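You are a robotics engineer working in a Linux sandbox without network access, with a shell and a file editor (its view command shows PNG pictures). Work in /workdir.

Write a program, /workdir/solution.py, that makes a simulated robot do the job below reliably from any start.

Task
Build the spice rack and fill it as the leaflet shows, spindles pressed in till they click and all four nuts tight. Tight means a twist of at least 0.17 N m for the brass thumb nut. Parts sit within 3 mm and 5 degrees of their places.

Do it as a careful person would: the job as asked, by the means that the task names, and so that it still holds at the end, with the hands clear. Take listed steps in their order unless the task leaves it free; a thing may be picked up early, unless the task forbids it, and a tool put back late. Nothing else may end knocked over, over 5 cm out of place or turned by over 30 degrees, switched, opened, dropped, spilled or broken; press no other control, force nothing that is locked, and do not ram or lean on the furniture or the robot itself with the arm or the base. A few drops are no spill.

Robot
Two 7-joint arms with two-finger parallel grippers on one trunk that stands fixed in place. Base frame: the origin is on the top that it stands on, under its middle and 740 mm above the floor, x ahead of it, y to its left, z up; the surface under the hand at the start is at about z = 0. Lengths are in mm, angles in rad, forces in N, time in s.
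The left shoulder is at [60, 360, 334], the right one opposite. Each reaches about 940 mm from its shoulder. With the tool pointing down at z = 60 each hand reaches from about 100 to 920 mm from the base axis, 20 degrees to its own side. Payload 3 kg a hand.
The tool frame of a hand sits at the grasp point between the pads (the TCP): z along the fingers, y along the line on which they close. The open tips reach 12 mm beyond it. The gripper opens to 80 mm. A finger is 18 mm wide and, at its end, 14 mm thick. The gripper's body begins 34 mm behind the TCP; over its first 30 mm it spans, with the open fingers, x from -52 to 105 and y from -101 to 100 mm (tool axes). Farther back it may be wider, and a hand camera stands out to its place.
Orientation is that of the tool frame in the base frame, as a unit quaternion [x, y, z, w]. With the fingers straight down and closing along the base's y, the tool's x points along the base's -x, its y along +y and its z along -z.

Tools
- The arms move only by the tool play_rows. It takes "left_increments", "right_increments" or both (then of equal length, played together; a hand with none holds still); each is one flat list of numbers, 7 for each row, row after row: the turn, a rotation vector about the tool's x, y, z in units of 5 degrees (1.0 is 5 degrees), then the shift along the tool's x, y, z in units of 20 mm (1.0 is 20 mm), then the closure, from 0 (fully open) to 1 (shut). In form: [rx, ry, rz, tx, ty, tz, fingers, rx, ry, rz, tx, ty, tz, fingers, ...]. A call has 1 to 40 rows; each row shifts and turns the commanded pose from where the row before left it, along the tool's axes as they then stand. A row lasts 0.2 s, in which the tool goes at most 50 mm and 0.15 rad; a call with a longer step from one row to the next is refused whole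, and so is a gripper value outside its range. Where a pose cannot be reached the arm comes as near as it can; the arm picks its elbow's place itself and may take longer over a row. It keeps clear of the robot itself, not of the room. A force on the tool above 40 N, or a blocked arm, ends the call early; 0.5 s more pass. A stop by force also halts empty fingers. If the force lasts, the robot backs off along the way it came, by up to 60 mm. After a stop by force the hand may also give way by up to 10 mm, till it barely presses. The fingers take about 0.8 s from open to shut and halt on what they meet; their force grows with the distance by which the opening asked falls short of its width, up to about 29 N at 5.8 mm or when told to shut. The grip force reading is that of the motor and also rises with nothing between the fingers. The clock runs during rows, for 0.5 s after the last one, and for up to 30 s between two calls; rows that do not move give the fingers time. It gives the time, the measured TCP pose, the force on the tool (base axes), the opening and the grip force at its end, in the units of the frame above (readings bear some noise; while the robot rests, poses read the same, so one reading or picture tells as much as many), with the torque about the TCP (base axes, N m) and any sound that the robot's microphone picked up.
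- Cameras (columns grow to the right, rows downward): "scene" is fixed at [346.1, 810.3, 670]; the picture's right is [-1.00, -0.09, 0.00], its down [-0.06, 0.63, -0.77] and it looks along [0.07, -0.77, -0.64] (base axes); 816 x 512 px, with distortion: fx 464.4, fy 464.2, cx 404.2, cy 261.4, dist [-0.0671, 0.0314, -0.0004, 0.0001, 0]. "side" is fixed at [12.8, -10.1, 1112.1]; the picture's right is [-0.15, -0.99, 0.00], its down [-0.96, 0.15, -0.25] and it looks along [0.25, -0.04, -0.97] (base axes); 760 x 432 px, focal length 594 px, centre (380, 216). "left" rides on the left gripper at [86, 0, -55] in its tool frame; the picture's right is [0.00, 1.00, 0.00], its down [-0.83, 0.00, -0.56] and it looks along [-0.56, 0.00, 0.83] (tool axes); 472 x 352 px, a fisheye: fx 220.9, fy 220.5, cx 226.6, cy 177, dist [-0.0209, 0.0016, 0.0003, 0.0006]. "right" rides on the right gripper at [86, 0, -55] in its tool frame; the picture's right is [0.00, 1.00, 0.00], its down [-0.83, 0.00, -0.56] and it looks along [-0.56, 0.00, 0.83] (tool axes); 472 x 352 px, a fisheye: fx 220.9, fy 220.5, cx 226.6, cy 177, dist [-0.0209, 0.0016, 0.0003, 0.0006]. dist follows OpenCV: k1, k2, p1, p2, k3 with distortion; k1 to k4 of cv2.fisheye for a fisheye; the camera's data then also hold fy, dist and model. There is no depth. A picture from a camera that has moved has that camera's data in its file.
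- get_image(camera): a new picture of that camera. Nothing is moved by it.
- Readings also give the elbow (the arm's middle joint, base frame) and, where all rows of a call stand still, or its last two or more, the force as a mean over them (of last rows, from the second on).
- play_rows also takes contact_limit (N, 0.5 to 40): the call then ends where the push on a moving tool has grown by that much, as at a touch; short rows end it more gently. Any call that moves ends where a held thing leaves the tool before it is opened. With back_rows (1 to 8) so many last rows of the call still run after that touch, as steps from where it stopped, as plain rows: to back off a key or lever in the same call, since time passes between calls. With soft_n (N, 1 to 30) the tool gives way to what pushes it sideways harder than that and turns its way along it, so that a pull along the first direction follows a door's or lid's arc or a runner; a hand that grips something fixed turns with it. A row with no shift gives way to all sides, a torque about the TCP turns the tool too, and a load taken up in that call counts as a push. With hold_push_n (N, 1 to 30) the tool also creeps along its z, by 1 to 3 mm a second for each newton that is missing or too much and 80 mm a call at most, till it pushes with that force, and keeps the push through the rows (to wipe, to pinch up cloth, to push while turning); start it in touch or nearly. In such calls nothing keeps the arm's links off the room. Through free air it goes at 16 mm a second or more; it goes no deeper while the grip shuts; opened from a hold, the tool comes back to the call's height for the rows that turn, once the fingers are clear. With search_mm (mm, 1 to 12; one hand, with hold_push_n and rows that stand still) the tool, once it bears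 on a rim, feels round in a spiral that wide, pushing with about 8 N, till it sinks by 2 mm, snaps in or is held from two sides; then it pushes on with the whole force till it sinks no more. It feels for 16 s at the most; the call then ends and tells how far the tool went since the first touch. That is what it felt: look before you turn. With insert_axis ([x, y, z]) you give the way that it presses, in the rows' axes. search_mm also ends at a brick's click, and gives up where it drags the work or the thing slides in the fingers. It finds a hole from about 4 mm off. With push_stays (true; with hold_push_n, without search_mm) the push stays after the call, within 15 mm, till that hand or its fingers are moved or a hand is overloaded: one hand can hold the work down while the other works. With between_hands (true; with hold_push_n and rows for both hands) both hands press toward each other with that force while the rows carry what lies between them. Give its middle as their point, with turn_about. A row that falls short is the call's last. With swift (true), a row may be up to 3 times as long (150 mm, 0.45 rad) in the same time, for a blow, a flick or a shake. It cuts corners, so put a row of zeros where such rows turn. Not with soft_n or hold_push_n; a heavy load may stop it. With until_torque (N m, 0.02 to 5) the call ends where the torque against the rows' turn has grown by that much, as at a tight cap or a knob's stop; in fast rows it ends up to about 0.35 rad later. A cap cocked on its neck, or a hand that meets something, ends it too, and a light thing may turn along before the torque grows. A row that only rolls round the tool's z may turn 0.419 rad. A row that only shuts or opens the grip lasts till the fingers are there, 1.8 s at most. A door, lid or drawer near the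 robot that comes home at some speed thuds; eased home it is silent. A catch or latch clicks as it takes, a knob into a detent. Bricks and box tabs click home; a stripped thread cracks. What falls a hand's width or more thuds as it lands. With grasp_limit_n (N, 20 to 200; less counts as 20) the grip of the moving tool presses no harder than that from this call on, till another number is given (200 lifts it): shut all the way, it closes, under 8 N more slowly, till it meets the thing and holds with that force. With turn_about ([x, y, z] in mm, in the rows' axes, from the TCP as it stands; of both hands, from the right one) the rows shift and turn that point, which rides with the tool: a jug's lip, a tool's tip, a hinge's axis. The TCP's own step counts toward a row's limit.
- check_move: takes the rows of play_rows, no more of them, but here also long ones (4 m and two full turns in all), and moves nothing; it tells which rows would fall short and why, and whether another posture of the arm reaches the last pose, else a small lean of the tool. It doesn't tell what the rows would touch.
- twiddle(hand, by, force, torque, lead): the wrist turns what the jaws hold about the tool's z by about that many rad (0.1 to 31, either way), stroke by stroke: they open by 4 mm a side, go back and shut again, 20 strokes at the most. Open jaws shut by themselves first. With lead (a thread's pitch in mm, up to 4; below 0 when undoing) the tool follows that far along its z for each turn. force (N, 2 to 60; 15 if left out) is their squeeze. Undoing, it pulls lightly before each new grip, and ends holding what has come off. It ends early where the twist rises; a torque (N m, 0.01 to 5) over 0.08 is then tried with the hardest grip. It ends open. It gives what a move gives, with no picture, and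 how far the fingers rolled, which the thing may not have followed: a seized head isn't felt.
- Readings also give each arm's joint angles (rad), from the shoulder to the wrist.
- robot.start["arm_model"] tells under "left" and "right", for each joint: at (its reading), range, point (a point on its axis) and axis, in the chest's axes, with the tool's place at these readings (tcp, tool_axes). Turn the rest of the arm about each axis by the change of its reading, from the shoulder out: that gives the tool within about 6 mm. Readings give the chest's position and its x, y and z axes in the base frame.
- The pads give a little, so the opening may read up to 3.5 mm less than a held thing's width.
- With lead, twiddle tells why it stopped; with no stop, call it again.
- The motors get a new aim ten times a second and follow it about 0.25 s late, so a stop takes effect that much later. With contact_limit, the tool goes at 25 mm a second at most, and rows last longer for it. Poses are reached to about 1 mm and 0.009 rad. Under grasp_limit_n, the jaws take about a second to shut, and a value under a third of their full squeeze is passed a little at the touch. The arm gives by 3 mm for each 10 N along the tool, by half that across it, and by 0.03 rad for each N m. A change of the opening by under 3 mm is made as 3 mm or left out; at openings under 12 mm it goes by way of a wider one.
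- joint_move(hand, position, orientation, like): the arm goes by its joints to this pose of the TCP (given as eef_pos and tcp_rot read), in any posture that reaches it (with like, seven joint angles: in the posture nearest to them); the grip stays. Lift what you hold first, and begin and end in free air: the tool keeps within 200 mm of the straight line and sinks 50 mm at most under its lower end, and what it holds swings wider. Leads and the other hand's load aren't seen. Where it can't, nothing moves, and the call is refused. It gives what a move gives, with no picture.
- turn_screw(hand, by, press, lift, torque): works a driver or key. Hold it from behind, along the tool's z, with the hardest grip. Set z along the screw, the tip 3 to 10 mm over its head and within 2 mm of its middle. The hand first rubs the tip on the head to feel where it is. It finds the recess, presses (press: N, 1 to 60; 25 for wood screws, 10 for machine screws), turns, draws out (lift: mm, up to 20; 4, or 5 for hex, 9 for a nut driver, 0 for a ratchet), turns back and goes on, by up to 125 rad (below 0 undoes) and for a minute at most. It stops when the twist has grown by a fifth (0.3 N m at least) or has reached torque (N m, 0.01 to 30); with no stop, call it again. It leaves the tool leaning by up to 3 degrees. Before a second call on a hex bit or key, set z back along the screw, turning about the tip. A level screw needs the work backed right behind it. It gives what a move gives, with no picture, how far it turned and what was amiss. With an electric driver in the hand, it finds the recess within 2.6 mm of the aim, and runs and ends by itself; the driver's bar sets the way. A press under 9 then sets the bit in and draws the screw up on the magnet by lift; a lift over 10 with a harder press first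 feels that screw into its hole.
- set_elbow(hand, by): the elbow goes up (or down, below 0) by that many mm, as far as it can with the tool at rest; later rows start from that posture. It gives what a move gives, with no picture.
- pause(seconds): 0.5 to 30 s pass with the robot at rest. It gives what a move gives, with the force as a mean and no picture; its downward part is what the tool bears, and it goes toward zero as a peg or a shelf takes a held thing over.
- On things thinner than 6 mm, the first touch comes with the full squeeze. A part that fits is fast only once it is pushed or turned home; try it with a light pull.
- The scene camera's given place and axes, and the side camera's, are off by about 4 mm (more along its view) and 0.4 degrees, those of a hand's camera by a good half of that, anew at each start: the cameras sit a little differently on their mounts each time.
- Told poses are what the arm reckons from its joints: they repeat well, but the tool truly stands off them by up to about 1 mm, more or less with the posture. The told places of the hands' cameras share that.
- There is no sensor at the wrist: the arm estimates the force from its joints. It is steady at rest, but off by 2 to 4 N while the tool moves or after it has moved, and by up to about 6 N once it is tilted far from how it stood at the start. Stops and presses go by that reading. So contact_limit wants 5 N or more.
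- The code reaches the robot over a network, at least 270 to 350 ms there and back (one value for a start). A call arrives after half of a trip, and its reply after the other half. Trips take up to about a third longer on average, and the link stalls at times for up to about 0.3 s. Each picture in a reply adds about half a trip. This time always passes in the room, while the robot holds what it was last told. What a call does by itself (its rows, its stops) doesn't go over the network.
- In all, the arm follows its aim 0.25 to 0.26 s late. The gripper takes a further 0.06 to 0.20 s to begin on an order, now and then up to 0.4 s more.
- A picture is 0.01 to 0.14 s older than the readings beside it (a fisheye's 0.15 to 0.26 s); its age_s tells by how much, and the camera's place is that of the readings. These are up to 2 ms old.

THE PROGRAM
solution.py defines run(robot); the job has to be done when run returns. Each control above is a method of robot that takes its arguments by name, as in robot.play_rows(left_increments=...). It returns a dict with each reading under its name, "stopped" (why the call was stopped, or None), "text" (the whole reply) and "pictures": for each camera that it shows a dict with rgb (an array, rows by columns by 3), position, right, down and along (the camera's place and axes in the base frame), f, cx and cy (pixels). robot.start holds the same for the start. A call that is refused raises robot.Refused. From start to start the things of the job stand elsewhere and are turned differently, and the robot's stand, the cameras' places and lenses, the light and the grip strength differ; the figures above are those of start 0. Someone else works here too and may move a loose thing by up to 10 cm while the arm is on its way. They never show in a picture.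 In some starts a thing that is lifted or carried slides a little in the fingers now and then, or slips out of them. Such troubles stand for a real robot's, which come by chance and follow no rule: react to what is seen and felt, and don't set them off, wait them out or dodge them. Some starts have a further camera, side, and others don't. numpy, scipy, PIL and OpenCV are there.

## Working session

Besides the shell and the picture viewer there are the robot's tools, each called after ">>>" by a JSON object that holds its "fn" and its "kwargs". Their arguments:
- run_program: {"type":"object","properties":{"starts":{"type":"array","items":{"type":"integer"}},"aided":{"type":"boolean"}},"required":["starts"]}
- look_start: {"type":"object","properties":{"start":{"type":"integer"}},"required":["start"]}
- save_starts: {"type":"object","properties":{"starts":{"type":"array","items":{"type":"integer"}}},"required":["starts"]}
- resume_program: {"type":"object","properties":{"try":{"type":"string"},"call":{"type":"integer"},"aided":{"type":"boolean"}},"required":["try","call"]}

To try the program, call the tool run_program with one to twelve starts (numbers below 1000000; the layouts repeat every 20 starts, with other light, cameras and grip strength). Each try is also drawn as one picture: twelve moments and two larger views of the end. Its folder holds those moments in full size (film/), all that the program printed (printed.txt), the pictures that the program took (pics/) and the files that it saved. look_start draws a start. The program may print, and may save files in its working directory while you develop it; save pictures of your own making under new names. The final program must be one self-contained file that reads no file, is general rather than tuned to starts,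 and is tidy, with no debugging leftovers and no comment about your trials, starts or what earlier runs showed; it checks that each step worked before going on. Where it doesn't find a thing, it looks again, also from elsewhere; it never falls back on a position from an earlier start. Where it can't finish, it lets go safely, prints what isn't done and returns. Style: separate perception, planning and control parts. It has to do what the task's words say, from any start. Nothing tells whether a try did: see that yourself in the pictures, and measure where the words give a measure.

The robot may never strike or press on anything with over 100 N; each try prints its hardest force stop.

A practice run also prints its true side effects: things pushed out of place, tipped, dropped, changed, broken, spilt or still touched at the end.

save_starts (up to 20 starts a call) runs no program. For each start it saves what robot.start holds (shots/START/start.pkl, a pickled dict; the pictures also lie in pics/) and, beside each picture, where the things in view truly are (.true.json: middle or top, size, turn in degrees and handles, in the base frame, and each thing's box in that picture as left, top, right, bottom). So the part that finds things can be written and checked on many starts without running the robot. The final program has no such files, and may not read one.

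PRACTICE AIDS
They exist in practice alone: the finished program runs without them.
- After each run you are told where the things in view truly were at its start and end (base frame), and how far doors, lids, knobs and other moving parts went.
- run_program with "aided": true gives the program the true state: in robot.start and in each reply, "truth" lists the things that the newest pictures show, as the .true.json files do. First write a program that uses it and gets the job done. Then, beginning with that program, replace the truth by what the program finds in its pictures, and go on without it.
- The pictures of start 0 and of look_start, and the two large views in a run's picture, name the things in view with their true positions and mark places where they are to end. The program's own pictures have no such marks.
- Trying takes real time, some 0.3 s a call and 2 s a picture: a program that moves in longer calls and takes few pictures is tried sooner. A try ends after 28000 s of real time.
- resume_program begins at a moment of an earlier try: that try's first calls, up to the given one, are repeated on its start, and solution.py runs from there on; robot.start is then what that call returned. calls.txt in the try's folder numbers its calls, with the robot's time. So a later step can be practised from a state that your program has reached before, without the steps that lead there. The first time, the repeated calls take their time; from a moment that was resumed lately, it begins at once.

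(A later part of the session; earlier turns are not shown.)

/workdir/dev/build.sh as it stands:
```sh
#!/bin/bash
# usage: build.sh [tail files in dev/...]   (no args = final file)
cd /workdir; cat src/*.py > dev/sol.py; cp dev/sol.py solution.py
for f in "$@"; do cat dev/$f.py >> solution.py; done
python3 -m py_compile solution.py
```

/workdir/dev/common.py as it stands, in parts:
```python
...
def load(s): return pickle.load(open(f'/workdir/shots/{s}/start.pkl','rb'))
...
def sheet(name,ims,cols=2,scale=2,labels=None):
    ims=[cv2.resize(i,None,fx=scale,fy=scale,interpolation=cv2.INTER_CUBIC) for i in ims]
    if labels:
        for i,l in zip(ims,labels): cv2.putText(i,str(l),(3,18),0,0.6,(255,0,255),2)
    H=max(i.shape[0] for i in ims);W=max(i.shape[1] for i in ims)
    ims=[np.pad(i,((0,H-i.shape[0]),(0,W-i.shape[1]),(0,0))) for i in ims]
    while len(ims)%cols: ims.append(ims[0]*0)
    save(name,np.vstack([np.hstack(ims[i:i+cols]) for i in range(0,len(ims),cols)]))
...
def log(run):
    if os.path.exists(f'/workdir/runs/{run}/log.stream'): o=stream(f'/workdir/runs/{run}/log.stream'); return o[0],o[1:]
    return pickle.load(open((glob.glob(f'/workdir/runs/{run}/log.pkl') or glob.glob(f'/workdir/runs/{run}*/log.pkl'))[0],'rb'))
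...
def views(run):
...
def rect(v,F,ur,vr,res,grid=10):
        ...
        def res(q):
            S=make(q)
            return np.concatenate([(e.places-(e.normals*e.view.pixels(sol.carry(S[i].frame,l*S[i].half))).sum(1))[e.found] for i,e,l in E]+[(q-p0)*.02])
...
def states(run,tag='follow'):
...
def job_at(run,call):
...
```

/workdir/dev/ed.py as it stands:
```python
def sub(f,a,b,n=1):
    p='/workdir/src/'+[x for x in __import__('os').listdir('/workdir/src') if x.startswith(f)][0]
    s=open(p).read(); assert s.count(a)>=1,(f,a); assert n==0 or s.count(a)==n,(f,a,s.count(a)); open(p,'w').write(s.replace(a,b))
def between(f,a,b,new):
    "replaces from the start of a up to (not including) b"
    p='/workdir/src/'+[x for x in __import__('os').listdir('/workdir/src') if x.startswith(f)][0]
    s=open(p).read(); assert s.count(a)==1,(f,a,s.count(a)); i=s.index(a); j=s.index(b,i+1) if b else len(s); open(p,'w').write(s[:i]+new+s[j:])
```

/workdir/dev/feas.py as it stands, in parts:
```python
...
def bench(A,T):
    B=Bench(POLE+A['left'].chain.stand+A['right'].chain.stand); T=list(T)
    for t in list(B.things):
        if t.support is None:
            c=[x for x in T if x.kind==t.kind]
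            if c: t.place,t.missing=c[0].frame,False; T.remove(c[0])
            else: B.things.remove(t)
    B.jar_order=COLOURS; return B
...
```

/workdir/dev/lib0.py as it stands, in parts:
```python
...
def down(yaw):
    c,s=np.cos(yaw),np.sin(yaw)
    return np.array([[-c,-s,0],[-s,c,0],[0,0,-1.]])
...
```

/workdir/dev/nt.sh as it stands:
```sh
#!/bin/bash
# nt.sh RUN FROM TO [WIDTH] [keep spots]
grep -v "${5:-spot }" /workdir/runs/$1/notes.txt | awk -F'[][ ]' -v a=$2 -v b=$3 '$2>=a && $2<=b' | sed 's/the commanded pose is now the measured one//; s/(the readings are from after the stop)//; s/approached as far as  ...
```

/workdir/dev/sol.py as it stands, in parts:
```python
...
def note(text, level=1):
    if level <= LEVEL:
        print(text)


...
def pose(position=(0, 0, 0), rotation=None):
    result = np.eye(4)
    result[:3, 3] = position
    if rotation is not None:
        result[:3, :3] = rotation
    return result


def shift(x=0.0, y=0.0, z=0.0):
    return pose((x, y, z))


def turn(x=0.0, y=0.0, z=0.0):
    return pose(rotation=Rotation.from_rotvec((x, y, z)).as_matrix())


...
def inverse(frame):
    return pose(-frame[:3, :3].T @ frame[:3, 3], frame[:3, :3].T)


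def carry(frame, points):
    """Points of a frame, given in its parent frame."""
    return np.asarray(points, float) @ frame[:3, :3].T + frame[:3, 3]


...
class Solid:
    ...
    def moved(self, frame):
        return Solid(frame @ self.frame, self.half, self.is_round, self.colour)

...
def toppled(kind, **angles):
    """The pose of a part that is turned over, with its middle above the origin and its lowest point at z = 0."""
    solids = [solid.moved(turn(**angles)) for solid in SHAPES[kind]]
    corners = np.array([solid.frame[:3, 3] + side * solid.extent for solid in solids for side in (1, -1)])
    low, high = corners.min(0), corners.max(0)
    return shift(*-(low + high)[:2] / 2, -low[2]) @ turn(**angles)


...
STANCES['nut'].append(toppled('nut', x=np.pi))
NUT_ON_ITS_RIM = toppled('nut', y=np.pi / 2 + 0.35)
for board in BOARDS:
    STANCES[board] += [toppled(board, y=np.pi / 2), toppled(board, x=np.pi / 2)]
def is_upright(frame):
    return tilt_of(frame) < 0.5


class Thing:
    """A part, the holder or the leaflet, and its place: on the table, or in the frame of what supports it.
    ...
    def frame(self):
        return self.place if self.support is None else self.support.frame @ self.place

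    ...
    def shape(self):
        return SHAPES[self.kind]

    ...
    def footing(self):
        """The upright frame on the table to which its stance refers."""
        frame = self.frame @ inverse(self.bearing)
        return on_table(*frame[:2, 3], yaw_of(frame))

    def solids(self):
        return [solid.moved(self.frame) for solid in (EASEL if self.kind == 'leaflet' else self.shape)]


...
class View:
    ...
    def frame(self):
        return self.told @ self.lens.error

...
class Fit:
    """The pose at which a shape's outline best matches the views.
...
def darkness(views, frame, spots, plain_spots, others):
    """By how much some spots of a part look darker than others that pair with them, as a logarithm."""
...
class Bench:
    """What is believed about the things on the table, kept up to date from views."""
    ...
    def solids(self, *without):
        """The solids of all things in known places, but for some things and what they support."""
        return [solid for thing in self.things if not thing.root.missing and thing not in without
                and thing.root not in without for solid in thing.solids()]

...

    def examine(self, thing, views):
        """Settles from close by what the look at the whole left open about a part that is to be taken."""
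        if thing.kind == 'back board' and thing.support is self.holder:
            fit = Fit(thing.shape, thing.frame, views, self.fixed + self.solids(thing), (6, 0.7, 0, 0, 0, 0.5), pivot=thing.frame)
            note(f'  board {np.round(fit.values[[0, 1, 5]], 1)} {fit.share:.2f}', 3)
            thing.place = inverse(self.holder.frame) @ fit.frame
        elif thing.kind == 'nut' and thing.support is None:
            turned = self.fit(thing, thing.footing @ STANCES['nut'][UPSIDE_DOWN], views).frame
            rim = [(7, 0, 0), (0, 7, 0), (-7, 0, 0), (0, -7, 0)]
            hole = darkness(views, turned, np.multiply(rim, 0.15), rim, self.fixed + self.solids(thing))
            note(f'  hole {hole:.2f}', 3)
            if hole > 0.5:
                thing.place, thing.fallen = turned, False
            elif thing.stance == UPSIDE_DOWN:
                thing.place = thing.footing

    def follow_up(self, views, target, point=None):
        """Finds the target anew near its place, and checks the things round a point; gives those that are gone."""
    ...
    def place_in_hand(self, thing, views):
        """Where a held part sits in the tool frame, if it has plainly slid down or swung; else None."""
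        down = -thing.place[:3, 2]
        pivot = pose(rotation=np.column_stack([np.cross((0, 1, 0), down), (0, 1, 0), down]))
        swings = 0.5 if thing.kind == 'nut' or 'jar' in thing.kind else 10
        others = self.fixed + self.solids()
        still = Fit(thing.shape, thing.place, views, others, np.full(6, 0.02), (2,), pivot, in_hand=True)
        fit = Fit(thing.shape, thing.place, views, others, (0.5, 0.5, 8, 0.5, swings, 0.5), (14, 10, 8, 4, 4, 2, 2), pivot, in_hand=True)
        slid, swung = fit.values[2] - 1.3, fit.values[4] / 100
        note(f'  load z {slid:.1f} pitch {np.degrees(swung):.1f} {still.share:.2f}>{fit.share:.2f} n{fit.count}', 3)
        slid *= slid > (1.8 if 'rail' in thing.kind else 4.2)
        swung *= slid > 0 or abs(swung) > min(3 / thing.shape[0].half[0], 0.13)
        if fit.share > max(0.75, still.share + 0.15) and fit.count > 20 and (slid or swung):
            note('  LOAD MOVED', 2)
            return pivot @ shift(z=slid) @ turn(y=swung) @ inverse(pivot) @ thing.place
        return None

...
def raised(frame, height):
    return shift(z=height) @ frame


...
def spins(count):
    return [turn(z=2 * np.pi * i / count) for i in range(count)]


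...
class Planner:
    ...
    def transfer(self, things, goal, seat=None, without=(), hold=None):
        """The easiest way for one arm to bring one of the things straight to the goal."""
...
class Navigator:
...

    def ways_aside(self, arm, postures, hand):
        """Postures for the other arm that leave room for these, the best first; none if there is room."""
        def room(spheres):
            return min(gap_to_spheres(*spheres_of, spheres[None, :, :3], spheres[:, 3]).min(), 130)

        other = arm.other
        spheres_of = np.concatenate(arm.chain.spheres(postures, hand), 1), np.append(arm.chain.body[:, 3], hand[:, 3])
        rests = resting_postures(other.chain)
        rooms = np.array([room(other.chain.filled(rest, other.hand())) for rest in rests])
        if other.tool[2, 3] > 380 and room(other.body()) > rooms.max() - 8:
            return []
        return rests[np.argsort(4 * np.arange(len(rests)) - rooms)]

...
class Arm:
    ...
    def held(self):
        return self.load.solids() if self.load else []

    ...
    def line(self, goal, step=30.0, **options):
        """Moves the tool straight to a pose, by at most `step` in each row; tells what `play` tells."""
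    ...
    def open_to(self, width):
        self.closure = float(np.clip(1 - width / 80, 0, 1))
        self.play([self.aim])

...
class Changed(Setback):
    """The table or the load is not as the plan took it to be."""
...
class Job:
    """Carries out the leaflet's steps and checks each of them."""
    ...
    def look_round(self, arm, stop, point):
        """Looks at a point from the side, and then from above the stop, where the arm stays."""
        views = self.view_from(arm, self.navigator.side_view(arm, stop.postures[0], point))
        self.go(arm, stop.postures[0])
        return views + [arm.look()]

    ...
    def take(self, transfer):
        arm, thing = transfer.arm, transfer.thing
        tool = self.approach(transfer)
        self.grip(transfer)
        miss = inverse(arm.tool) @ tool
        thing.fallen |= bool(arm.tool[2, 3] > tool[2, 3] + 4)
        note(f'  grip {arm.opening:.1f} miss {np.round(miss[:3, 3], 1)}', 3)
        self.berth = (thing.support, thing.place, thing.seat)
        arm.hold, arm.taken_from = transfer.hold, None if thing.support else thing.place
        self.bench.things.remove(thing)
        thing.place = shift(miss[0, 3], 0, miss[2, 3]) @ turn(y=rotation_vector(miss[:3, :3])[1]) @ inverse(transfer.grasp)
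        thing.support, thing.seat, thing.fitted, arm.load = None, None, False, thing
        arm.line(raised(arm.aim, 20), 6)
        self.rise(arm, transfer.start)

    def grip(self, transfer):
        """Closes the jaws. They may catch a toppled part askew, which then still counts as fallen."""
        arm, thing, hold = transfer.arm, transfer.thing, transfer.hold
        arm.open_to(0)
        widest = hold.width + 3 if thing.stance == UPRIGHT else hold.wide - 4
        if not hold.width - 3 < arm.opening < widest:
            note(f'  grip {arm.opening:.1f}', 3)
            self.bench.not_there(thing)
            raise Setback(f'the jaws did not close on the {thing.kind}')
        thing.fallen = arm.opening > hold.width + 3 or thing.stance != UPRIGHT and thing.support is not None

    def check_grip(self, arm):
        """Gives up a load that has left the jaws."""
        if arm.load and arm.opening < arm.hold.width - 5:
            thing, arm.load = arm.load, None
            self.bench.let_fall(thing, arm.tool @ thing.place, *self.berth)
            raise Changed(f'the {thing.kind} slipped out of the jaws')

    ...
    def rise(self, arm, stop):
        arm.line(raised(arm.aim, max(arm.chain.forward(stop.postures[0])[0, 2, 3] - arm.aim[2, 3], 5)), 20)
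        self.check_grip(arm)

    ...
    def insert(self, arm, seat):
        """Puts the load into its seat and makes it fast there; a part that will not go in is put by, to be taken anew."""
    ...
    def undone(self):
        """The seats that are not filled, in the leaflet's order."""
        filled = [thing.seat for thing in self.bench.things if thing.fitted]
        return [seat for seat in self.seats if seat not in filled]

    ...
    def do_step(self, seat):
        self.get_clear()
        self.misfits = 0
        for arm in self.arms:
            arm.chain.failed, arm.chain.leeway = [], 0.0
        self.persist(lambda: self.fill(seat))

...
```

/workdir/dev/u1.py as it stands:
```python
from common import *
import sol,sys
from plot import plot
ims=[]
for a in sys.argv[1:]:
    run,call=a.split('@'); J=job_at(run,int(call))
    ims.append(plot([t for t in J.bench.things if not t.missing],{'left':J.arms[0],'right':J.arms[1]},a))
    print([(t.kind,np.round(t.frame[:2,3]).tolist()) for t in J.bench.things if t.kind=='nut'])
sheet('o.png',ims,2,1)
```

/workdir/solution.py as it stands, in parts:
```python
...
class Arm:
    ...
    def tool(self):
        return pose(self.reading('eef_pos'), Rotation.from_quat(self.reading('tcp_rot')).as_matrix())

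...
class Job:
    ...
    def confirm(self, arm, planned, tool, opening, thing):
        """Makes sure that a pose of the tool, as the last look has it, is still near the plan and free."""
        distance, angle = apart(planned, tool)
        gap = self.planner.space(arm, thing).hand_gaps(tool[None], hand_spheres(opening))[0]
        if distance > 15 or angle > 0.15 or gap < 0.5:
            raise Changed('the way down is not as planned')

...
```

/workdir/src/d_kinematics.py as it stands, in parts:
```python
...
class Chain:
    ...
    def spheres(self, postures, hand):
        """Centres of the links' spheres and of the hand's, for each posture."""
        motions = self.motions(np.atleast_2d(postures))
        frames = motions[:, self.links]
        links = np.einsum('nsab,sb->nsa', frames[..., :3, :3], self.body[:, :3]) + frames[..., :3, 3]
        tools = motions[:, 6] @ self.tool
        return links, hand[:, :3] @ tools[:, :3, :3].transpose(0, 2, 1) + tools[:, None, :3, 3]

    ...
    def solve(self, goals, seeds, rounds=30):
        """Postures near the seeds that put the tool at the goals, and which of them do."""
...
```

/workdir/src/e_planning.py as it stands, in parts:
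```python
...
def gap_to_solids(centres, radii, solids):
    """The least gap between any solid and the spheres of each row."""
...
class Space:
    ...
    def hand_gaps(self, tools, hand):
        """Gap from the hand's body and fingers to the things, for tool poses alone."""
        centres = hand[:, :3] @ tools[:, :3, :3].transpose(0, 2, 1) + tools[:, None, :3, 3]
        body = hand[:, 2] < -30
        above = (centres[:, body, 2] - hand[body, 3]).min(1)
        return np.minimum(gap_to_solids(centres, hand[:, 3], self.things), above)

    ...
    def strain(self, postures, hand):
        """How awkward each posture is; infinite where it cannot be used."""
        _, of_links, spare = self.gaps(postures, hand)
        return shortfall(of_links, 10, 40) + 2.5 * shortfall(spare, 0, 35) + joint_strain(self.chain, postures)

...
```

```bash
cd /workdir && cat > dev/resume.py <<'E'

def _resume(run_name, call, most=None):
    import pickle
    def stream(f):
        out = []; f = open(f, 'rb')
        while True:
            try: out.append(pickle.load(f))
            except Exception: return out
    items = stream(f'/workdir/runs/{run_name}/log.stream'); st = items[0]
    recs = [r for r in stream(f'/workdir/runs/{run_name}/states.stream') if r[1] != 'load']
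    cams = {i + 1: it[1]['camera'] for i, it in enumerate(items[1:]) if it[0] == 'get_image'}
    init = Job.__init__
    def __init__(self, robot):
        now = robot.start; robot.start = st; init(self, robot)
        self.arms[0].readings.update({k: v for k, v in now.items() if k.startswith(('left_', 'right_'))})
        for a in self.arms: a.aim = a.tool; a.closure = 1 - a.opening / 80
        B = self.bench; B.things = []
        for r in recs:
            if r[0] <= call and r[5]:
                name = cams[max(c for c in cams if c <= r[0])]
                a = [a for a in self.arms if a.name == name][0]; a.lens.error = r[5][-1][0]; a.lens.is_calibrated = True
        rec = [r for r in recs if r[0] <= call][-1]
        for k, p, s, m, f, fl in rec[4]:
            t = {'leaflet': B.leaflet, 'shelf': B.shelf, 'holder': B.holder}.get(k) or next((x for x in B.landmarks if x.kind == k), None) or Thing(k)
            t.place, t.missing, t.fitted, t.fallen = p, m, f, fl
            t.support = {'shelf': B.shelf, 'holder': B.holder}.get(s); B.things.append(t)
            if s == 'shelf' and f: t.seat = min((x for x in self.seats if x.kind == k), key=lambda x: np.linalg.norm(x.place[:3, 3] - p[:3, 3]))
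        if 'FIXUP' in globals(): FIXUP(self)
    def work(self):
        for _ in range(most or 30):
            if self.undone(): self.do_step(self.undone()[0])
    Job.__init__, Job.work = __init__, work
E
python3 - <<'E'
import sys; sys.path.insert(0,'/workdir/dev')
from common import *
R=[r for r in stream('/workdir/runs/039_start159/states.stream') if r[1]!='load'][-1]
print(R[0],[(k,s,f) for k,p,s,m,f,fl in R[4]])
E
grep -c REFUSED runs/039_start159/notes.txt; tail -8 runs/039_start159/calls.txt | cut -c1-150
```

```text
414 [('leaflet', None, False), ('red jar', None, False), ('yellow jar', None, False), ('green jar', None, False), ('black jar', None, False), ('shelf', None, False), ('holder', None, False), ('nut', None, False), ('back board', 'shelf', True), ('spindle', 'shelf', True), ('spindle', 'shelf', True), ('spindle', 'shelf', True), ('end board', 'shelf', True), ('end board', 'shelf', True), ('grooved rail', 'shelf', True), ('bored rail', 'shelf', True), ('nut', 'shelf', True), ('nut', 'shelf', True)]
0
427 1380.9 s joint_move
428 1382.5 s joint_move
429 1384.7 s joint_move
430 1385.8 s joint_move
431 1387.6 s joint_move
432 1388.6 s joint_move
433 1389.6 s joint_move
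434 1390.6 s joint_move
```

```bash
cd /workdir && sed -n 424,427p runs/039_start159/calls.txt | cut -c1-120; dev/build.sh devlog resume; cat >> solution.py <<'E'
def FIXUP(job):
    seat = [s for s in job.seats if s.kind == 'nut' and s in job.undone()]
    arm = job.arms[0]
    s = min(seat, key=lambda s: np.linalg.norm((job.bench.shelf.frame @ s.place)[:2, 3] - arm.tool[:2, 3]))
    t = Thing('nut', s.place, job.bench.shelf); t.seat, t.fitted = s, True; job.bench.things.append(t)
_resume('039_start159', 426, 1)
E
```

```text
424 1334.1 s play_rows
425 1348.2 s twiddle
426 1349.4 s play_rows
427 1380.9 s joint_move
```

>>> {"fn": "resume_program", "kwargs": {"try": "039_start159", "call": 426}}

```text
start 159: the program ran to its end; ended at 1658 s after 62 calls; force stops 0; side effects: none; picture: runs/042_start159/film.png
truly, at the start (base frame, mm): rack shelf board middle [324.0, 129.0, 45.0], turned -88.0 degrees; end board middle [211.0, 104.0, 25.0], turned 172.0 degrees; end board middle [466.0, 70.0, 25.0], turned 122.0 degrees; bored rail middle [367.0, 443.0, 5.0], turned -173.0 degrees; grooved rail middle [383.0, 625.0, 5.0], turned 178.0 degrees; back board middle [387.0, -190.0, 46.0], turned 0.0 degrees; paprika jar middle [191.0, -145.0, 46.0], turned -81.0 degrees; turmeric jar middle [463.0, 264.0, 46.0], turned -116.0 degrees; oregano jar middle [226.0, -280.0, 46.0], turned 126.0 degrees; pepper jar middle [505.0, -10.0, 46.0], turned -66.0 degrees; gallery spindle middle [337.0, -143.0, 40.0], turned -90.0 degrees; gallery spindle middle [387.0, -142.0, 40.0], turned -90.0 degrees; gallery spindle middle [437.0, -142.0, 40.0], turned -90.0 degrees; brass thumb nut middle [341.0, 518.0, 9.0], turned -64.0 degrees; brass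 thumb nut middle [143.0, 431.0, 9.0], turned 129.0 degrees; brass thumb nut middle [406.0, 328.0, 9.0], turned 113.0 degrees
truly, at the end (base frame, mm): rack shelf board middle [328.0, 136.0, 45.0], turned -91.0 degrees; end board middle [325.0, 9.0, 43.0], turned -91.0 degrees; end board middle [331.0, 263.0, 43.0], turned -91.0 degrees; bored rail middle [290.0, 137.0, 73.0], turned 89.0 degrees; grooved rail middle [366.0, 135.0, 73.0], turned 89.0 degrees; back board middle [366.0, 136.0, 42.0], turned -91.0 degrees; paprika jar middle [191.0, -145.0, 46.0], turned -81.0 degrees; turmeric jar middle [463.0, 264.0, 46.0], turned -116.0 degrees; oregano jar middle [226.0, -280.0, 46.0], turned 126.0 degrees; pepper jar middle [505.0, -10.0, 46.0], turned -66.0 degrees; gallery spindle middle [288.0, 81.0, 42.0], turned -58.0 degrees; gallery spindle middle [290.0, 137.0, 42.0], turned -77.0 degrees; gallery spindle middle [291.0, 193.0, 42.0], turned -62.0 degrees; brass thumb nut middle [368.0, 262.0, 86.0], turned -24.0 degrees; brass thumb nut middle [363.0, 8.0, 86.0], turned -41.0 degrees; brass thumb nut middle [292.0, 264.0, 86.0], turned 67.0 degrees
Not done: red jar, yellow jar, green jar, black jar
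calls 62 sim 1658 real 278 cpu 43
```

```bash
cd /workdir && dev/nt.sh 042_start159 0 100 | cut -c1-150
```

```text
[0 0s] SETBACK no hand gets the nut to its place
[0 0s] nut by left cost 13.6 stance 0 tilt 1.0>1.0 x 6 to [ 540. -100.]
[5 1387s] hole 0.02
[8 1393s] grip 20.9 miss [-0.2 0.3 -0.3]
[17 1408s] load z -0.6 pitch 0.0 0.84>0.98 n42
[20 1417s] down [-1. 0.3 -0.3]
[22 1420s] nut by left cost 0.1 stance 0 tilt 0.0>0.0 x 0
[28 1430s] hole -0.05
[31 1438s] grip 19.8 miss [ 0. -0.1 0.1]
[39 1450s] load z -2.2 pitch -0.0 0.55>1.00 n11
[42 1457s] down [-0.3 -0.6 9.4]
[43 1459s] pressed [-0.3 -0.5 9.4]
[44 1476s] play_rows: the left tool went since the first touch: [-3.2, 2.7, -5.8]
[44 1476s] felt [-3. -3.7 4. ]
[46 1538s] twiddle: rolled: 16.005 | strokes: 7
[46 1538s] nut 16.0 [-1.8 0.5 -1.4]
[48 1600s] twiddle: rolled: 16.005 | strokes: 7
[48 1600s] nut 16.0 [-2. 0.8 1.4]
[50 1628s] twiddle: rolled: 5.341 | strokes: 4 | stopped: torque
[50 1628s] nut 5.3 [0. 1.5 0.9]
[52 1642s] twiddle: rolled: 0.017 | strokes: 2 | stopped: torque
```

```bash
cd /workdir/dev && cat > v1.py <<'E'
from common import *
import sol,sys
from sol import *
out=[]
for run in sys.argv[1:]:
    recs=stream(f'/workdir/runs/{run}/states.stream')
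    L=[(i,r) for i,r in enumerate(recs) if r[1]=='load' and ('rail' in r[3] or 'board' in r[3])]
    V,A,st=views(run)
    for i,r in L:
        nxt=recs[i+1]
        if nxt[1]!='follow': continue
        B=sol.Bench(sol.POLE+A['left'].chain.stand+A['right'].chain.stand); B.things=[]
        for row in nxt[4]:
            k,p,s,m,f=row[:5]
            t={'leaflet':B.leaflet,'shelf':B.shelf,'holder':B.holder}.get(k) or sol.Thing(k); t.place,t.missing,t.fitted=p,m,f
            t.support={'shelf':B.shelf,'holder':B.holder}.get(s); B.things.append(t)
        vs=[v for v in V if v.call<=r[0]][-r[2]:]
        for v,(e,l) in zip(vs,nxt[5]): v.lens.error=e; v.lens.is_calibrated=True
        thing=Thing(r[3],r[4]); down=-thing.place[:3,2]
        pivot = pose(rotation=np.column_stack([np.cross((0, 1, 0), down), (0, 1, 0), down]))
        others=B.fixed+B.solids(); res=[]
        still = Fit(thing.shape, thing.place, vs, others, np.full(6, 0.02), (2,), pivot, in_hand=True)
        for s0 in (0,.15,-.15,.3,-.3):
            st0=pivot@turn(y=s0)@inverse(pivot)@thing.place
            f=Fit(thing.shape, st0, vs, others, (0.5, 0.5, 8, 0.5, 10, 0.5), (14, 10, 8, 4, 4, 2, 2), pivot, in_hand=True)
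            res.append(f'{f.share:.2f}/{f.count}/{np.degrees(s0+f.values[4]/100):.0f}/{f.values[2]-1.3:.0f}')
            if s0==0 and f.share>.76: break
        if len(res)>1: print(run,r[0],r[3],f'still {still.share:.2f}',' '.join(res),flush=True)
E
cd /workdir && dev/build.sh devlog && cd dev && (OMP_NUM_THREADS=1 python3 v1.py $(cd ../runs; ls -d 039* 035*) > /tmp/a.txt & OMP_NUM_THREADS=1 python3 v1.py $(cd ../runs; ls -d 036* 034*) > /tmp/b.txt; wait); cat /tmp/a.txt /tmp/b.txt
```

```text
035_start135 179 end board still 0.41 0.72/250/-0/-1 0.72/248/-0/-1 0.72/250/-0/-1 0.73/248/-0/-1 0.72/248/-0/-1
039_start160 231 end board still 0.00 0.00/0/0/-1 0.00/0/9/-1 0.00/0/-9/-1 0.00/0/17/-1 0.00/0/-17/-1
039_start162 236 grooved rail still 0.07 0.37/91/-3/2 0.32/91/2/5 0.82/84/-10/-1 0.31/68/12/11 0.83/83/-10/-1
034_start123 298 end board still 0.00 0.00/0/0/-1 0.00/0/9/-1 0.00/0/-9/-1 0.00/0/17/-1 0.00/0/-17/-1
034_start125 212 grooved rail still 0.10 0.76/49/0/-0 0.77/48/0/0 0.78/46/-0/-0 0.78/46/0/0 0.78/45/-0/-1
034_start128 216 end board still 0.00 0.00/0/0/-1 0.00/0/9/-1 0.00/0/-9/-1 0.00/0/17/-1 0.00/0/-17/-1
034_start128 241 end board still 0.00 0.00/0/0/-1 0.00/0/9/-1 0.00/0/-9/-1 0.00/0/17/-1 0.00/0/-17/-1
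036_start148 85 back board still 0.75 0.76/70/2/2 0.81/88/2/2 0.78/65/-0/-1 0.29/140/9/3 0.77/62/-2/-2
036_start155 160 end board still 0.61 0.73/124/0/0 0.73/148/4/4 0.72/124/0/0 0.73/123/0/0 0.72/124/0/0
```

```bash
cd /workdir && python3 - <<'E'
import sys; sys.path.insert(0,'/workdir/dev')
from ed import *
between('c2',"        swings = 0.5 if thing.kind == 'nut' or 'jar' in thing.kind else 10","        note(f'  load z","""        swings = 0.5 if thing.kind == 'nut' or 'jar' in thing.kind else 10
        others = self.fixed + self.solids()
        still = Fit(thing.shape, thing.place, views, others, np.full(6, 0.02), (2,), pivot, in_hand=True)
        for guess in (0.0,) if thing.shape[0].is_round else (0.0, 0.15, -0.15, 0.3, -0.3):
            fit = Fit(thing.shape, pivot @ turn(y=guess) @ inverse(pivot) @ thing.place, views, others,
                      (0.5, 0.5, 8, 0.5, swings, 0.5), (14, 10, 8, 4, 4, 2, 2), pivot, in_hand=True)
            if fit.share > 0.6:
                break
        slid, swung = fit.values[2] - 1.3, guess + fit.values[4] / 100
""")
sub('f_','''    def ways_aside(self, arm, postures, hand):''','''    def step_clear(self, arm):
        """A pose beside the tool's that takes its load farther from the robot's own base; None if there is no need or way."""
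        space, hand = self.space(arm), arm.hand()
        load = np.concatenate([solid.spheres() for solid in arm.held()])
        tools = np.array([shift(*length * spin[:2, 0]) @ arm.aim for length in (0, 30) for spin in spins(12)][11:])
        rooms = gap_to_solids(load[:, :3] @ tools[:, :3, :3].transpose(0, 2, 1) + tools[:, None, :3, 3], load[:, 3], self.bench.fixed)
        usable = (rooms[0] < 30) & (rooms > rooms[0] + 10)
        for height in (0, 70):
            postures, reached = arm.chain.solve(raised(tools, height), np.tile(arm.posture, (len(tools), 1)))
            usable &= reached & np.isfinite(space.strain(postures, hand)) & (space.hand_gaps(raised(tools, height), hand) > 8)
        return tools[np.where(usable, rooms, 0).argmax()] if usable.any() else None

    def ways_aside(self, arm, postures, hand):''')
sub('h_',"""        arm.line(raised(arm.aim, 20), 6)
        self.rise(arm, transfer.start)
""","""        arm.line(raised(arm.aim, 20), 6)
        clear = None if arm.taken_from is None else self.navigator.step_clear(arm)
        if clear is not None:
            note(f'  sidestep {np.round((clear - arm.aim)[:2, 3])}', 2)
            arm.line(clear, 8)
        self.rise(arm, transfer.start)
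""")
E
dev/build.sh devlog; dev/nt.sh 039_start162 210 240 | cut -c1-150; cat dev/u31.py; python3 dev/u1.py 039_start162@220 2>/dev/null || (cd dev; python3 u1.py 039_start162@220)
```

```text
[211 438s] REFUSED joint_move it found no way there; nothing moved
[213 441s] load z -2.0 pitch -1.3 0.19>0.99 n67
[216 450s] down [-0.2 -0.3 0.2]
[218 453s] grooved rail by left cost 2.7 stance 0 tilt 0.6>0.6 x 0
[229 476s] grip 19.1 miss [-0.3 0.2 -0.2]
[236 488s] load z 2.4 pitch -3.1 0.09>0.37 n91
[239 495s] down [ 0.3 0.2 11.3]
[240 496s] pressed [ 0.2 0.3 11.3]
# usage: u31.py RUN LOADCALL FROM : gap of the load to the robot's own parts along the calls
from gaps import *
run,c,c0=sys.argv[1],int(sys.argv[2]),int(sys.argv[3])
r=[r for r in stream(f'/workdir/runs/{run}/states.stream') if r[1]=='load' and r[0]==c][0]
S0=np.concatenate([s.moved(r[4]).spheres() for s in SHAPES[r[3]]]); prev=None
J=job_at(run,c)
for k in range(c0,c+1):
    arm,it=arms_at(run,k)
    if it[k-1][0]=='get_image': continue
    qs=np.linspace(arm.posture if prev is None else prev,arm.posture,12); prev=arm.posture; out={}
    for q in qs:
        T=arm.chain.forward(q)[0]; P=carry(T,S0[:,:3]); B=arm.chain.filled(q,hand_spheres(20))[:len(arm.chain.links)]
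        g={'stand%d'%i:(s.distance(P)-S0[:,3]).min() for i,s in enumerate(arm.chain.stand)}
        g['links']=(np.linalg.norm(P[:,None]-B[:,:3],axis=-1)-B[:,3]-S0[:,3:]).min()
        g['things']=min((s.distance(P)-S0[:,3]).min() for s in J.bench.solids())
        for a,b in g.items(): out[a]=min(out.get(a,999),b)
    print(k,it[k-1][0],np.round(arm.tool[:3,3]),'ends',np.round(P[0]),np.round(P[-1]),{a:int(b) for a,b in out.items() if b<45},np.round(arm.reading('ft_force'),0))
[('nut', [346.0, 492.0]), ('nut', [387.0, 315.0]), ('nut', [471.0, 436.0]), ('nut', [193.0, 365.0])]
```

```bash
cd /workdir/dev && cat > v2.py <<'E'
from gaps import *
# step_clear for all first lifts in the given runs
for run in sys.argv[1:]:
    lines=open(f'/workdir/runs/{run}/notes.txt').read().split('\n')
    grips=[int(l[1:].split()[0]) for l in lines if 'grip' in l and 'miss' in l]
    L=[r for r in stream(f'/workdir/runs/{run}/states.stream') if r[1]=='load']
    st,items=log(run)
    for g in grips:
        nxt=[r for r in L if r[0]>g]
        if not nxt or nxt[0][0]>g+25: continue
        r=nxt[0]; J=job_at(run,r[0]); 
        for n,k,rep in items[:g+1]:
            if not isinstance(rep,str): J.arms[0].readings.update(rep)
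        arm=J.arms[0 if 'left_increments' in items[g][1] else 1]; arm.aim=arm.tool; arm.load=Thing(r[3],r[4])
        if (arm.tool@r[4])[2,3]>24 and is_upright(arm.tool@r[4]): continue
        load=np.concatenate([s.spheres() for s in arm.held()]); room=gap_to_solids(carry(arm.tool,load[:,:3])[None],load[:,3],J.bench.fixed)[0]
        c=J.navigator.step_clear(arm)
        if room<30: print(run,g,r[3],int(room),None if c is None else np.round((c-arm.aim)[:2,3]))
E
OMP_NUM_THREADS=1 python3 v2.py 039_start162 035_start142 034_start122 039_start159 039_start161 039_start163 039_start164 039_start166 036_start149
```

```text
039_start162 65 shelf 18 [15. 26.]
039_start162 229 grooved rail 15 [26. 15.]
035_start142 65 shelf 17 [15. 26.]
035_start142 243 grooved rail 16 [26. 15.]
034_start122 66 shelf 18 [15. 26.]
034_start122 231 grooved rail 17 [26. 15.]
039_start161 259 bored rail 13 [15. 26.]
039_start161 481 green jar 10 [ -0. -30.]
039_start166 175 end board -2 [26. 15.]
039_start166 200 grooved rail 23 [ 0. 30.]
039_start166 400 nut 29 [26. 15.]
```

```bash
cd /workdir && dev/nt.sh 039_start163 195 420 | grep -v "twiddle\|nut " | cut -c1-130 | sed -n 1,50p; ls dev/u3*.py; tail -n 20 dev/u34.py dev/u35.py 2>/dev/null
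```

```text
[196 428s] load z -1.3 pitch 0.0 0.00>0.00 n5
[199 437s] down [ 0.6 -0.3 1.1]
[200 440s] play_rows: heard: snap
[200 440s] pushed -3.3
[202 443s] end board by right cost 0.6 stance 0 tilt 0.0>0.0 x -16
[210 460s] grip 21.7 miss [-0.4 -0.2 0.3]
[218 472s] load z 0.3 pitch -0.4 0.49>1.00 n178
[221 482s] down [0. 0.1 0.1]
[223 485s] end board by left cost 0.1 stance 0 tilt 0.0>0.0 x 0
[236 512s] grip 21.7 miss [-0.3 -0. 0.1]
[244 525s] load z -0.6 pitch 0.1 0.67>0.94 n175
[247 535s] down [-0.3 0.2 -0. ]
[249 538s] grooved rail by right cost 0.3 stance 0 tilt 0.0>0.0 x 0
[261 569s] grip 19.2 miss [0.3 0.3 0.4]
[263 572s] play_rows: heard: thud | stopped in row 5 (right hand): the held thing left the tool; 
[263 572s] SETBACK the right arm did not get there: stopped in row 5 (right hand): the held thing left the tool; 
[293 626s] grooved rail by left cost 2.0 stance 0 tilt 0.5>0.5 x 0
[304 652s] grip 9.8
[304 652s] SETBACK the jaws did not close on the grooved rail
[306 656s] grooved rail by left cost 2.1 stance 0 tilt 0.5>0.5 x 0
[316 675s] grip 9.8
[316 675s] SETBACK the jaws did not close on the grooved rail
[318 679s] grooved rail by right cost 2.1 stance 0 tilt 0.2>0.2 x 0
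[333 712s] grip 9.8
[333 712s] SETBACK the jaws did not close on the grooved rail
[335 716s] grooved rail by left cost 2.2 stance 0 tilt 0.5>0.5 x 0
[350 747s] grip 9.8
[350 747s] SETBACK the jaws did not close on the grooved rail
[352 752s] grooved rail by left cost 2.3 stance 0 tilt 0.5>0.5 x 0
[364 777s] grip 9.8
[364 777s] SETBACK the jaws did not close on the grooved rail
[366 780s] grooved rail by right cost 2.2 stance 0 tilt 0.0>0.0 x 0
[383 819s] grip 9.8
[383 819s] SETBACK the jaws did not close on the grooved rail
[383 819s] Traceback (most recent call last):
dev/u3.py
dev/u30.py
dev/u31.py
dev/u32.py
dev/u33.py
dev/u34.py
==> dev/u34.py <==
from common import *
import sol,sys
from sol import *
V,A,st=views('039_start163'); ims=[];lab=[]
for v in [v for v in V if 296<v.call<385][:8]:
    ims.append(crop(v,(306,393,10),200,cv2.resize(v.rgb,None,fx=2,fy=2,interpolation=cv2.INTER_CUBIC),2)); lab.append(v.call)
sheet('o.png',ims,4,1,lab)
```

```bash
cd /workdir/dev && cat > v3.py <<'E'
from common import *
import sol,sys
from sol import *
E=toppled('grooved rail',x=np.pi/2); ims=[];lab=[]
for call,B,vs,t,A in states('039_start163'):
    if t is None or t.kind!='grooved rail' or call<296: continue
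    B.follow_up(vs,t); flat=t.frame
    f=B.fit(t,t.footing@E,vs); foot=f.frame@inverse(E)
    out=[]
    for v in vs:
      for spin in spins(2):
        xs=range(-100,101,10)
        sp=[(x,5,10) for x in xs]*2; pl=[(x,5,z) for z in (2.5,17.5) for x in xs]
        out.append(round(darkness([v],foot@spin,sp,pl,B.fixed+B.solids(t)+[t.shape[0].moved(f.frame)]),2))
    print(call,np.round((inverse(flat)@foot)[:2,3],1),round(f.share,2),round(B.fit(t,flat,vs).share,2),out,[np.round(carry(inverse(foot),v.eye)) for v in vs])
    v=vs[0]; s=np.sign(carry(inverse(foot),v.eye)[1])
    ims.append(rect(v,foot@shift(0,5*s,10)@turn(x=np.pi/2),(-120,120),(-20,20),.4,1000)); lab.append(call)
sheet('o.png',ims,2,1,lab)
E
OMP_NUM_THREADS=1 python3 v3.py
```

```text
301 [-0.1 -3.1] 1.0 0.69 [np.float64(0.0), np.float64(0.28), np.float64(0.0), np.float64(0.0)] [array([-28., -92., 174.]), array([ 53.,  -4., 216.])]
313 [-0.1 -2.9] 1.0 0.69 [np.float64(0.0), np.float64(0.3), np.float64(0.0), np.float64(0.0)] [array([-28., -89., 174.]), array([ 53.,  -2., 216.])]
330 [-0.2  2.6] 0.95 0.52 [np.float64(0.02), np.float64(0.0), np.float64(0.0), np.float64(0.0)] [array([ 12.,  87., 172.]), array([-72.,  -1., 193.])]
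347 [-0.3 -2.8] 1.0 0.64 [np.float64(0.0), np.float64(0.32), np.float64(0.0), np.float64(0.0)] [array([-27., -88., 174.]), array([ 53.,   0., 216.])]
361 [-0.4 -3. ] 0.97 0.65 [np.float64(0.0), np.float64(0.32), np.float64(0.0), np.float64(0.0)] [array([-28., -90., 174.]), array([ 54.,  -2., 216.])]
380 [1.  1.4] 0.91 0.42 [np.float64(0.17), np.float64(0.0), np.float64(0.0), np.float64(0.0)] [array([ -1.,  88., 233.]), array([ 87.,   1., 173.])]
```

View /workdir/dev/o.png

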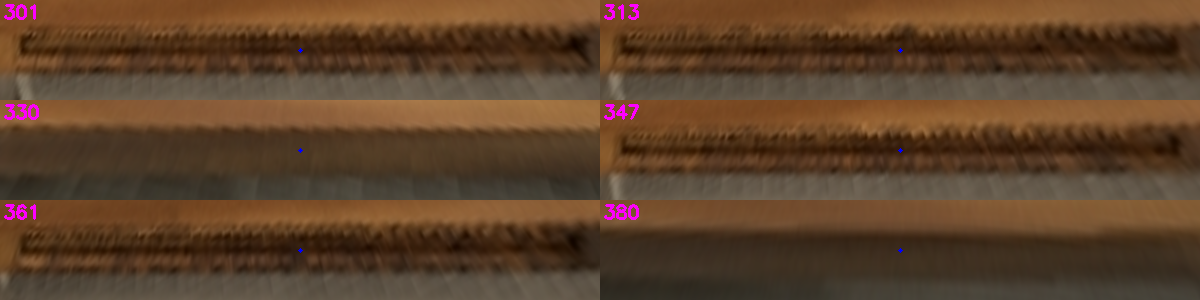

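```bash
cd /workdir && python3 - <<'E'
import sys; sys.path.insert(0,'/workdir/dev')
from ed import *
sub('b_',"NUT_ON_ITS_RIM = toppled('nut', y=np.pi / 2 + 0.35)\n","NUT_ON_ITS_RIM, RAIL_ON_ITS_EDGE = toppled('nut', y=np.pi / 2 + 0.35), toppled('grooved rail', x=np.pi / 2)\n")
sub('c2','''    def examine(self, thing, views):''','''    def groove_way(self, rail, views):
        """The direction in which the groove of a rail on its edge faces; the first of the views is from the side."""
        footing = self.fit(rail, rail.footing @ RAIL_ON_ITS_EDGE, views).frame @ inverse(RAIL_ON_ITS_EDGE)
        side = np.sign(carry(inverse(footing), views[0].eye)[1])
        middle, *margins = ([(x, 5 * side, z) for x in range(-100, 101, 10)] for z in (10, 3, 17))
        dip = min(darkness(views[:1], footing, middle, margin, self.fixed + self.solids(rail)) for margin in margins)
        note(f'  dip {dip:.2f} side {side * footing[:2, 1]}', 2)
        return footing[:3, 1] * (side if dip > 0.1 else -side)

    def examine(self, thing, views):''')
sub('h_','''        arm.open_to(0)
        widest =''','''        arm.open_to(0)
        if 'rail' in thing.kind and thing.support is None and abs(arm.opening - 10) < 2.5:
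            self.tip_over(transfer)
            raise Changed(f'the {thing.kind} stood on its edge')
        widest =''')
sub('h_','''    def check_grip(self, arm):''','''    def tip_over(self, transfer):
        """Lets go of a rail that stands on its edge, and pushes it over with shut jaws so that its groove faces down."""
        arm, rail, stop, tool = transfer.arm, transfer.thing, transfer.start, transfer.arm.tool
        arm.open_to(transfer.hold.wide)
        self.rise(arm, stop)
        way = self.bench.groove_way(rail, self.look_round(arm, stop, tool[:3, 3]))
        beside = raised(pose(-23 * way) @ tool, 5)
        arm.open_to(0)
        arm.line(raised(beside, arm.aim[2, 3] - beside[2, 3]))
        if not arm.line(beside, 10, contact_limit=8):
            arm.line(raised(pose(21 * way) @ beside, 11), 3, contact_limit=12)
            rail.place = pose(15 * way) @ rail.place
        self.rise(arm, stop)

    def check_grip(self, arm):''')
E
dev/build.sh devlog; cd dev; cat > v4.py <<'E'
from common import *
import sol,sys
from sol import *
sol.LEVEL=2
for call,B,vs,t,A in states('039_start163'):
    if t is None or t.kind!='grooved rail' or call<296: continue
    sol.LEVEL=0; B.follow_up(vs,t); sol.LEVEL=2; print(call,B.groove_way(t,vs))
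E
OMP_NUM_THREADS=1 python3 v4.py; cd ..; awk '$1>=298 && $1<=308' runs/039_start163/calls.txt | tr '\n' ';'; grep -n REFUSED runs/039_start163/notes.txt | cut -c1-60
```

```text
  dip 0.17 side [-0.57444069  0.81854621]
301 [-0.57444069  0.81854621 -0.        ]
  dip 0.19 side [-0.57515418  0.81804503]
313 [-0.57515418  0.81804503 -0.        ]
  dip -0.06 side [ 0.57070423 -0.8211557 ]
330 [-0.57070423  0.8211557  -0.        ]
  dip 0.19 side [-0.56852351  0.82266701]
347 [-0.56852351  0.82266701 -0.        ]
  dip 0.23 side [-0.57051343  0.82128827]
361 [-0.57051343  0.82128827 -0.        ]
  dip 0.02 side [ 0.56609207 -0.82434202]
380 [-0.56609207  0.82434202 -0.        ]
298 639.0 s get_image;299 641.5 s joint_move;300 643.4 s joint_move;301 643.7 s get_image;302 645.4 s play_rows;303 650.7 s play_rows;304 652.1 s play_rows;305 653.6 s play_rows;306 655.9 s play_rows;307 657.5 s play_rows;308 659.7 s joint_move;
```

```bash
cd /workdir && python3 - <<'E'
import sys; sys.path.insert(0,'/workdir/dev')
from ed import *
sub('h_',"""        arm.open_to(0)
        arm.line(raised(beside,""","""        self.confirm(arm, beside, beside, 0, rail)
        arm.open_to(0)
        arm.line(raised(beside,""")
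E
dev/build.sh devlog resume; echo "_resume('039_start163', 306, 2)" >> solution.py
```

```text
(no output)
```

>>> {"fn": "resume_program", "kwargs": {"try": "039_start163", "call": 306}}

```text
start 163: the program ran to its end; ended at 1178 s after 283 calls; force stops 1, the hardest at 40 N; side effects: sr back rail on the floor; picture: runs/043_start163/film.png
truly, at the start (base frame, mm): rack shelf board middle [365.0, -299.0, 45.0], turned 172.0 degrees; end board middle [428.0, -149.0, 25.0], turned 153.0 degrees; end board middle [216.0, -172.0, 25.0], turned 70.0 degrees; bored rail middle [282.0, 204.0, 5.0], turned 1.0 degrees; grooved rail middle [335.0, 351.0, 5.0], turned 36.0 degrees; back board middle [257.0, -522.0, 46.0], turned -12.0 degrees; paprika jar middle [234.0, -676.0, 46.0], turned -51.0 degrees; turmeric jar middle [415.0, 47.0, 46.0], turned -130.0 degrees; oregano jar middle [511.0, -554.0, 46.0], turned 21.0 degrees; pepper jar middle [60.0, -222.0, 46.0], turned -139.0 degrees; gallery spindle middle [218.0, -465.0, 40.0], turned -102.0 degrees; gallery spindle middle [267.0, -475.0, 40.0], turned -102.0 degrees; gallery spindle middle [316.0, -485.0, 40.0], turned -102.0 degrees; brass thumb nut middle [445.0, -51.0, 9.0], turned 140.0 degrees; brass thumb nut middle [332.0, -39.0, 9.0], turned 120.0 degrees; brass thumb nut middle [179.0, 35.0, 9.0], turned -169.0 degrees
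truly, at the end (base frame, mm): rack shelf board middle [317.0, 29.0, 45.0], turned 98.0 degrees; end board middle [300.0, 155.0, 43.0], turned 97.0 degrees; end board middle [334.0, -97.0, 43.0], turned 98.0 degrees; bored rail middle [282.0, 204.0, 5.0], turned 1.0 degrees; grooved rail middle [434.0, 543.0, -735.0], turned -167.0 degrees; back board middle [280.0, 24.0, 42.0], turned -82.0 degrees; paprika jar middle [234.0, -676.0, 46.0], turned -51.0 degrees; turmeric jar middle [415.0, 47.0, 46.0], turned -130.0 degrees; oregano jar middle [511.0, -554.0, 46.0], turned 21.0 degrees; pepper jar middle [60.0, -222.0, 46.0], turned -139.0 degrees; gallery spindle middle [347.0, 90.0, 42.0], turned 52.0 degrees; gallery spindle middle [355.0, 34.0, 42.0], turned 53.0 degrees; gallery spindle middle [362.0, -21.0, 42.0], turned -54.0 degrees; brass thumb nut middle [445.0, -51.0, 9.0], turned 140.0 degrees; brass thumb nut middle [180.0, -61.0, 9.0], turned 98.0 degrees; brass thumb nut middle [179.0, 35.0, 9.0], turned -169.0 degrees
Stopped early: not found: grooved rail.
Not done: grooved rail, bored rail, nut, nut, nut, nut, red jar, yellow jar, green jar, black jar
calls 283 sim 1178 real 221 cpu 22
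```

```bash
cd /workdir && dev/nt.sh 043_start163 0 120 | cut -c1-170 | head -40; ls runs/043_start163 runs/043_start163/film
```

```text
[0 0s] grooved rail by left cost 2.0 stance 0 tilt 0.5>0.5 x 0
[18 689s] dip 0.17 side [-0.57484709 0.81826086]
[23 701s] SETBACK the grooved rail stood on its edge
[24 703s] grooved rail by left cost 2.0 stance 0 tilt 0.6>0.6 x 0
[42 736s] dip -0.08 side [ 0.60500398 -0.79622245]
[47 748s] SETBACK the grooved rail stood on its edge
[48 749s] grooved rail by left cost 2.1 stance 0 tilt 0.6>0.6 x 0
[66 781s] dip 0.24 side [-0.5982352 0.80132056]
[71 794s] SETBACK the grooved rail stood on its edge
[72 795s] grooved rail by left cost 2.2 stance 0 tilt 0.6>0.6 x 0
[90 827s] dip 0.25 side [-0.60887038 0.79326973]
[95 840s] SETBACK the grooved rail stood on its edge
[96 841s] grooved rail by left cost 2.3 stance 0 tilt 0.6>0.6 x 0
[114 874s] dip 0.32 side [-0.6129259 0.79014039]
[119 886s] SETBACK the grooved rail stood on its edge
[120 888s] grooved rail by left cost 2.3 stance 0 tilt 0.6>0.6 x 0
runs/043_start163:
calls.txt
film
film.png
log.stream
notes.txt
pics
printed.txt
solution.py
states.stream

runs/043_start163/film:
00_0s.png
01_36s.png
02_80s.png
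03_142s.png
04_204s.png
05_285s.png
06_396s.png
07_548s.png
08_760s.png
09_892s.png
10_1045s.png
11_1178s.png
```

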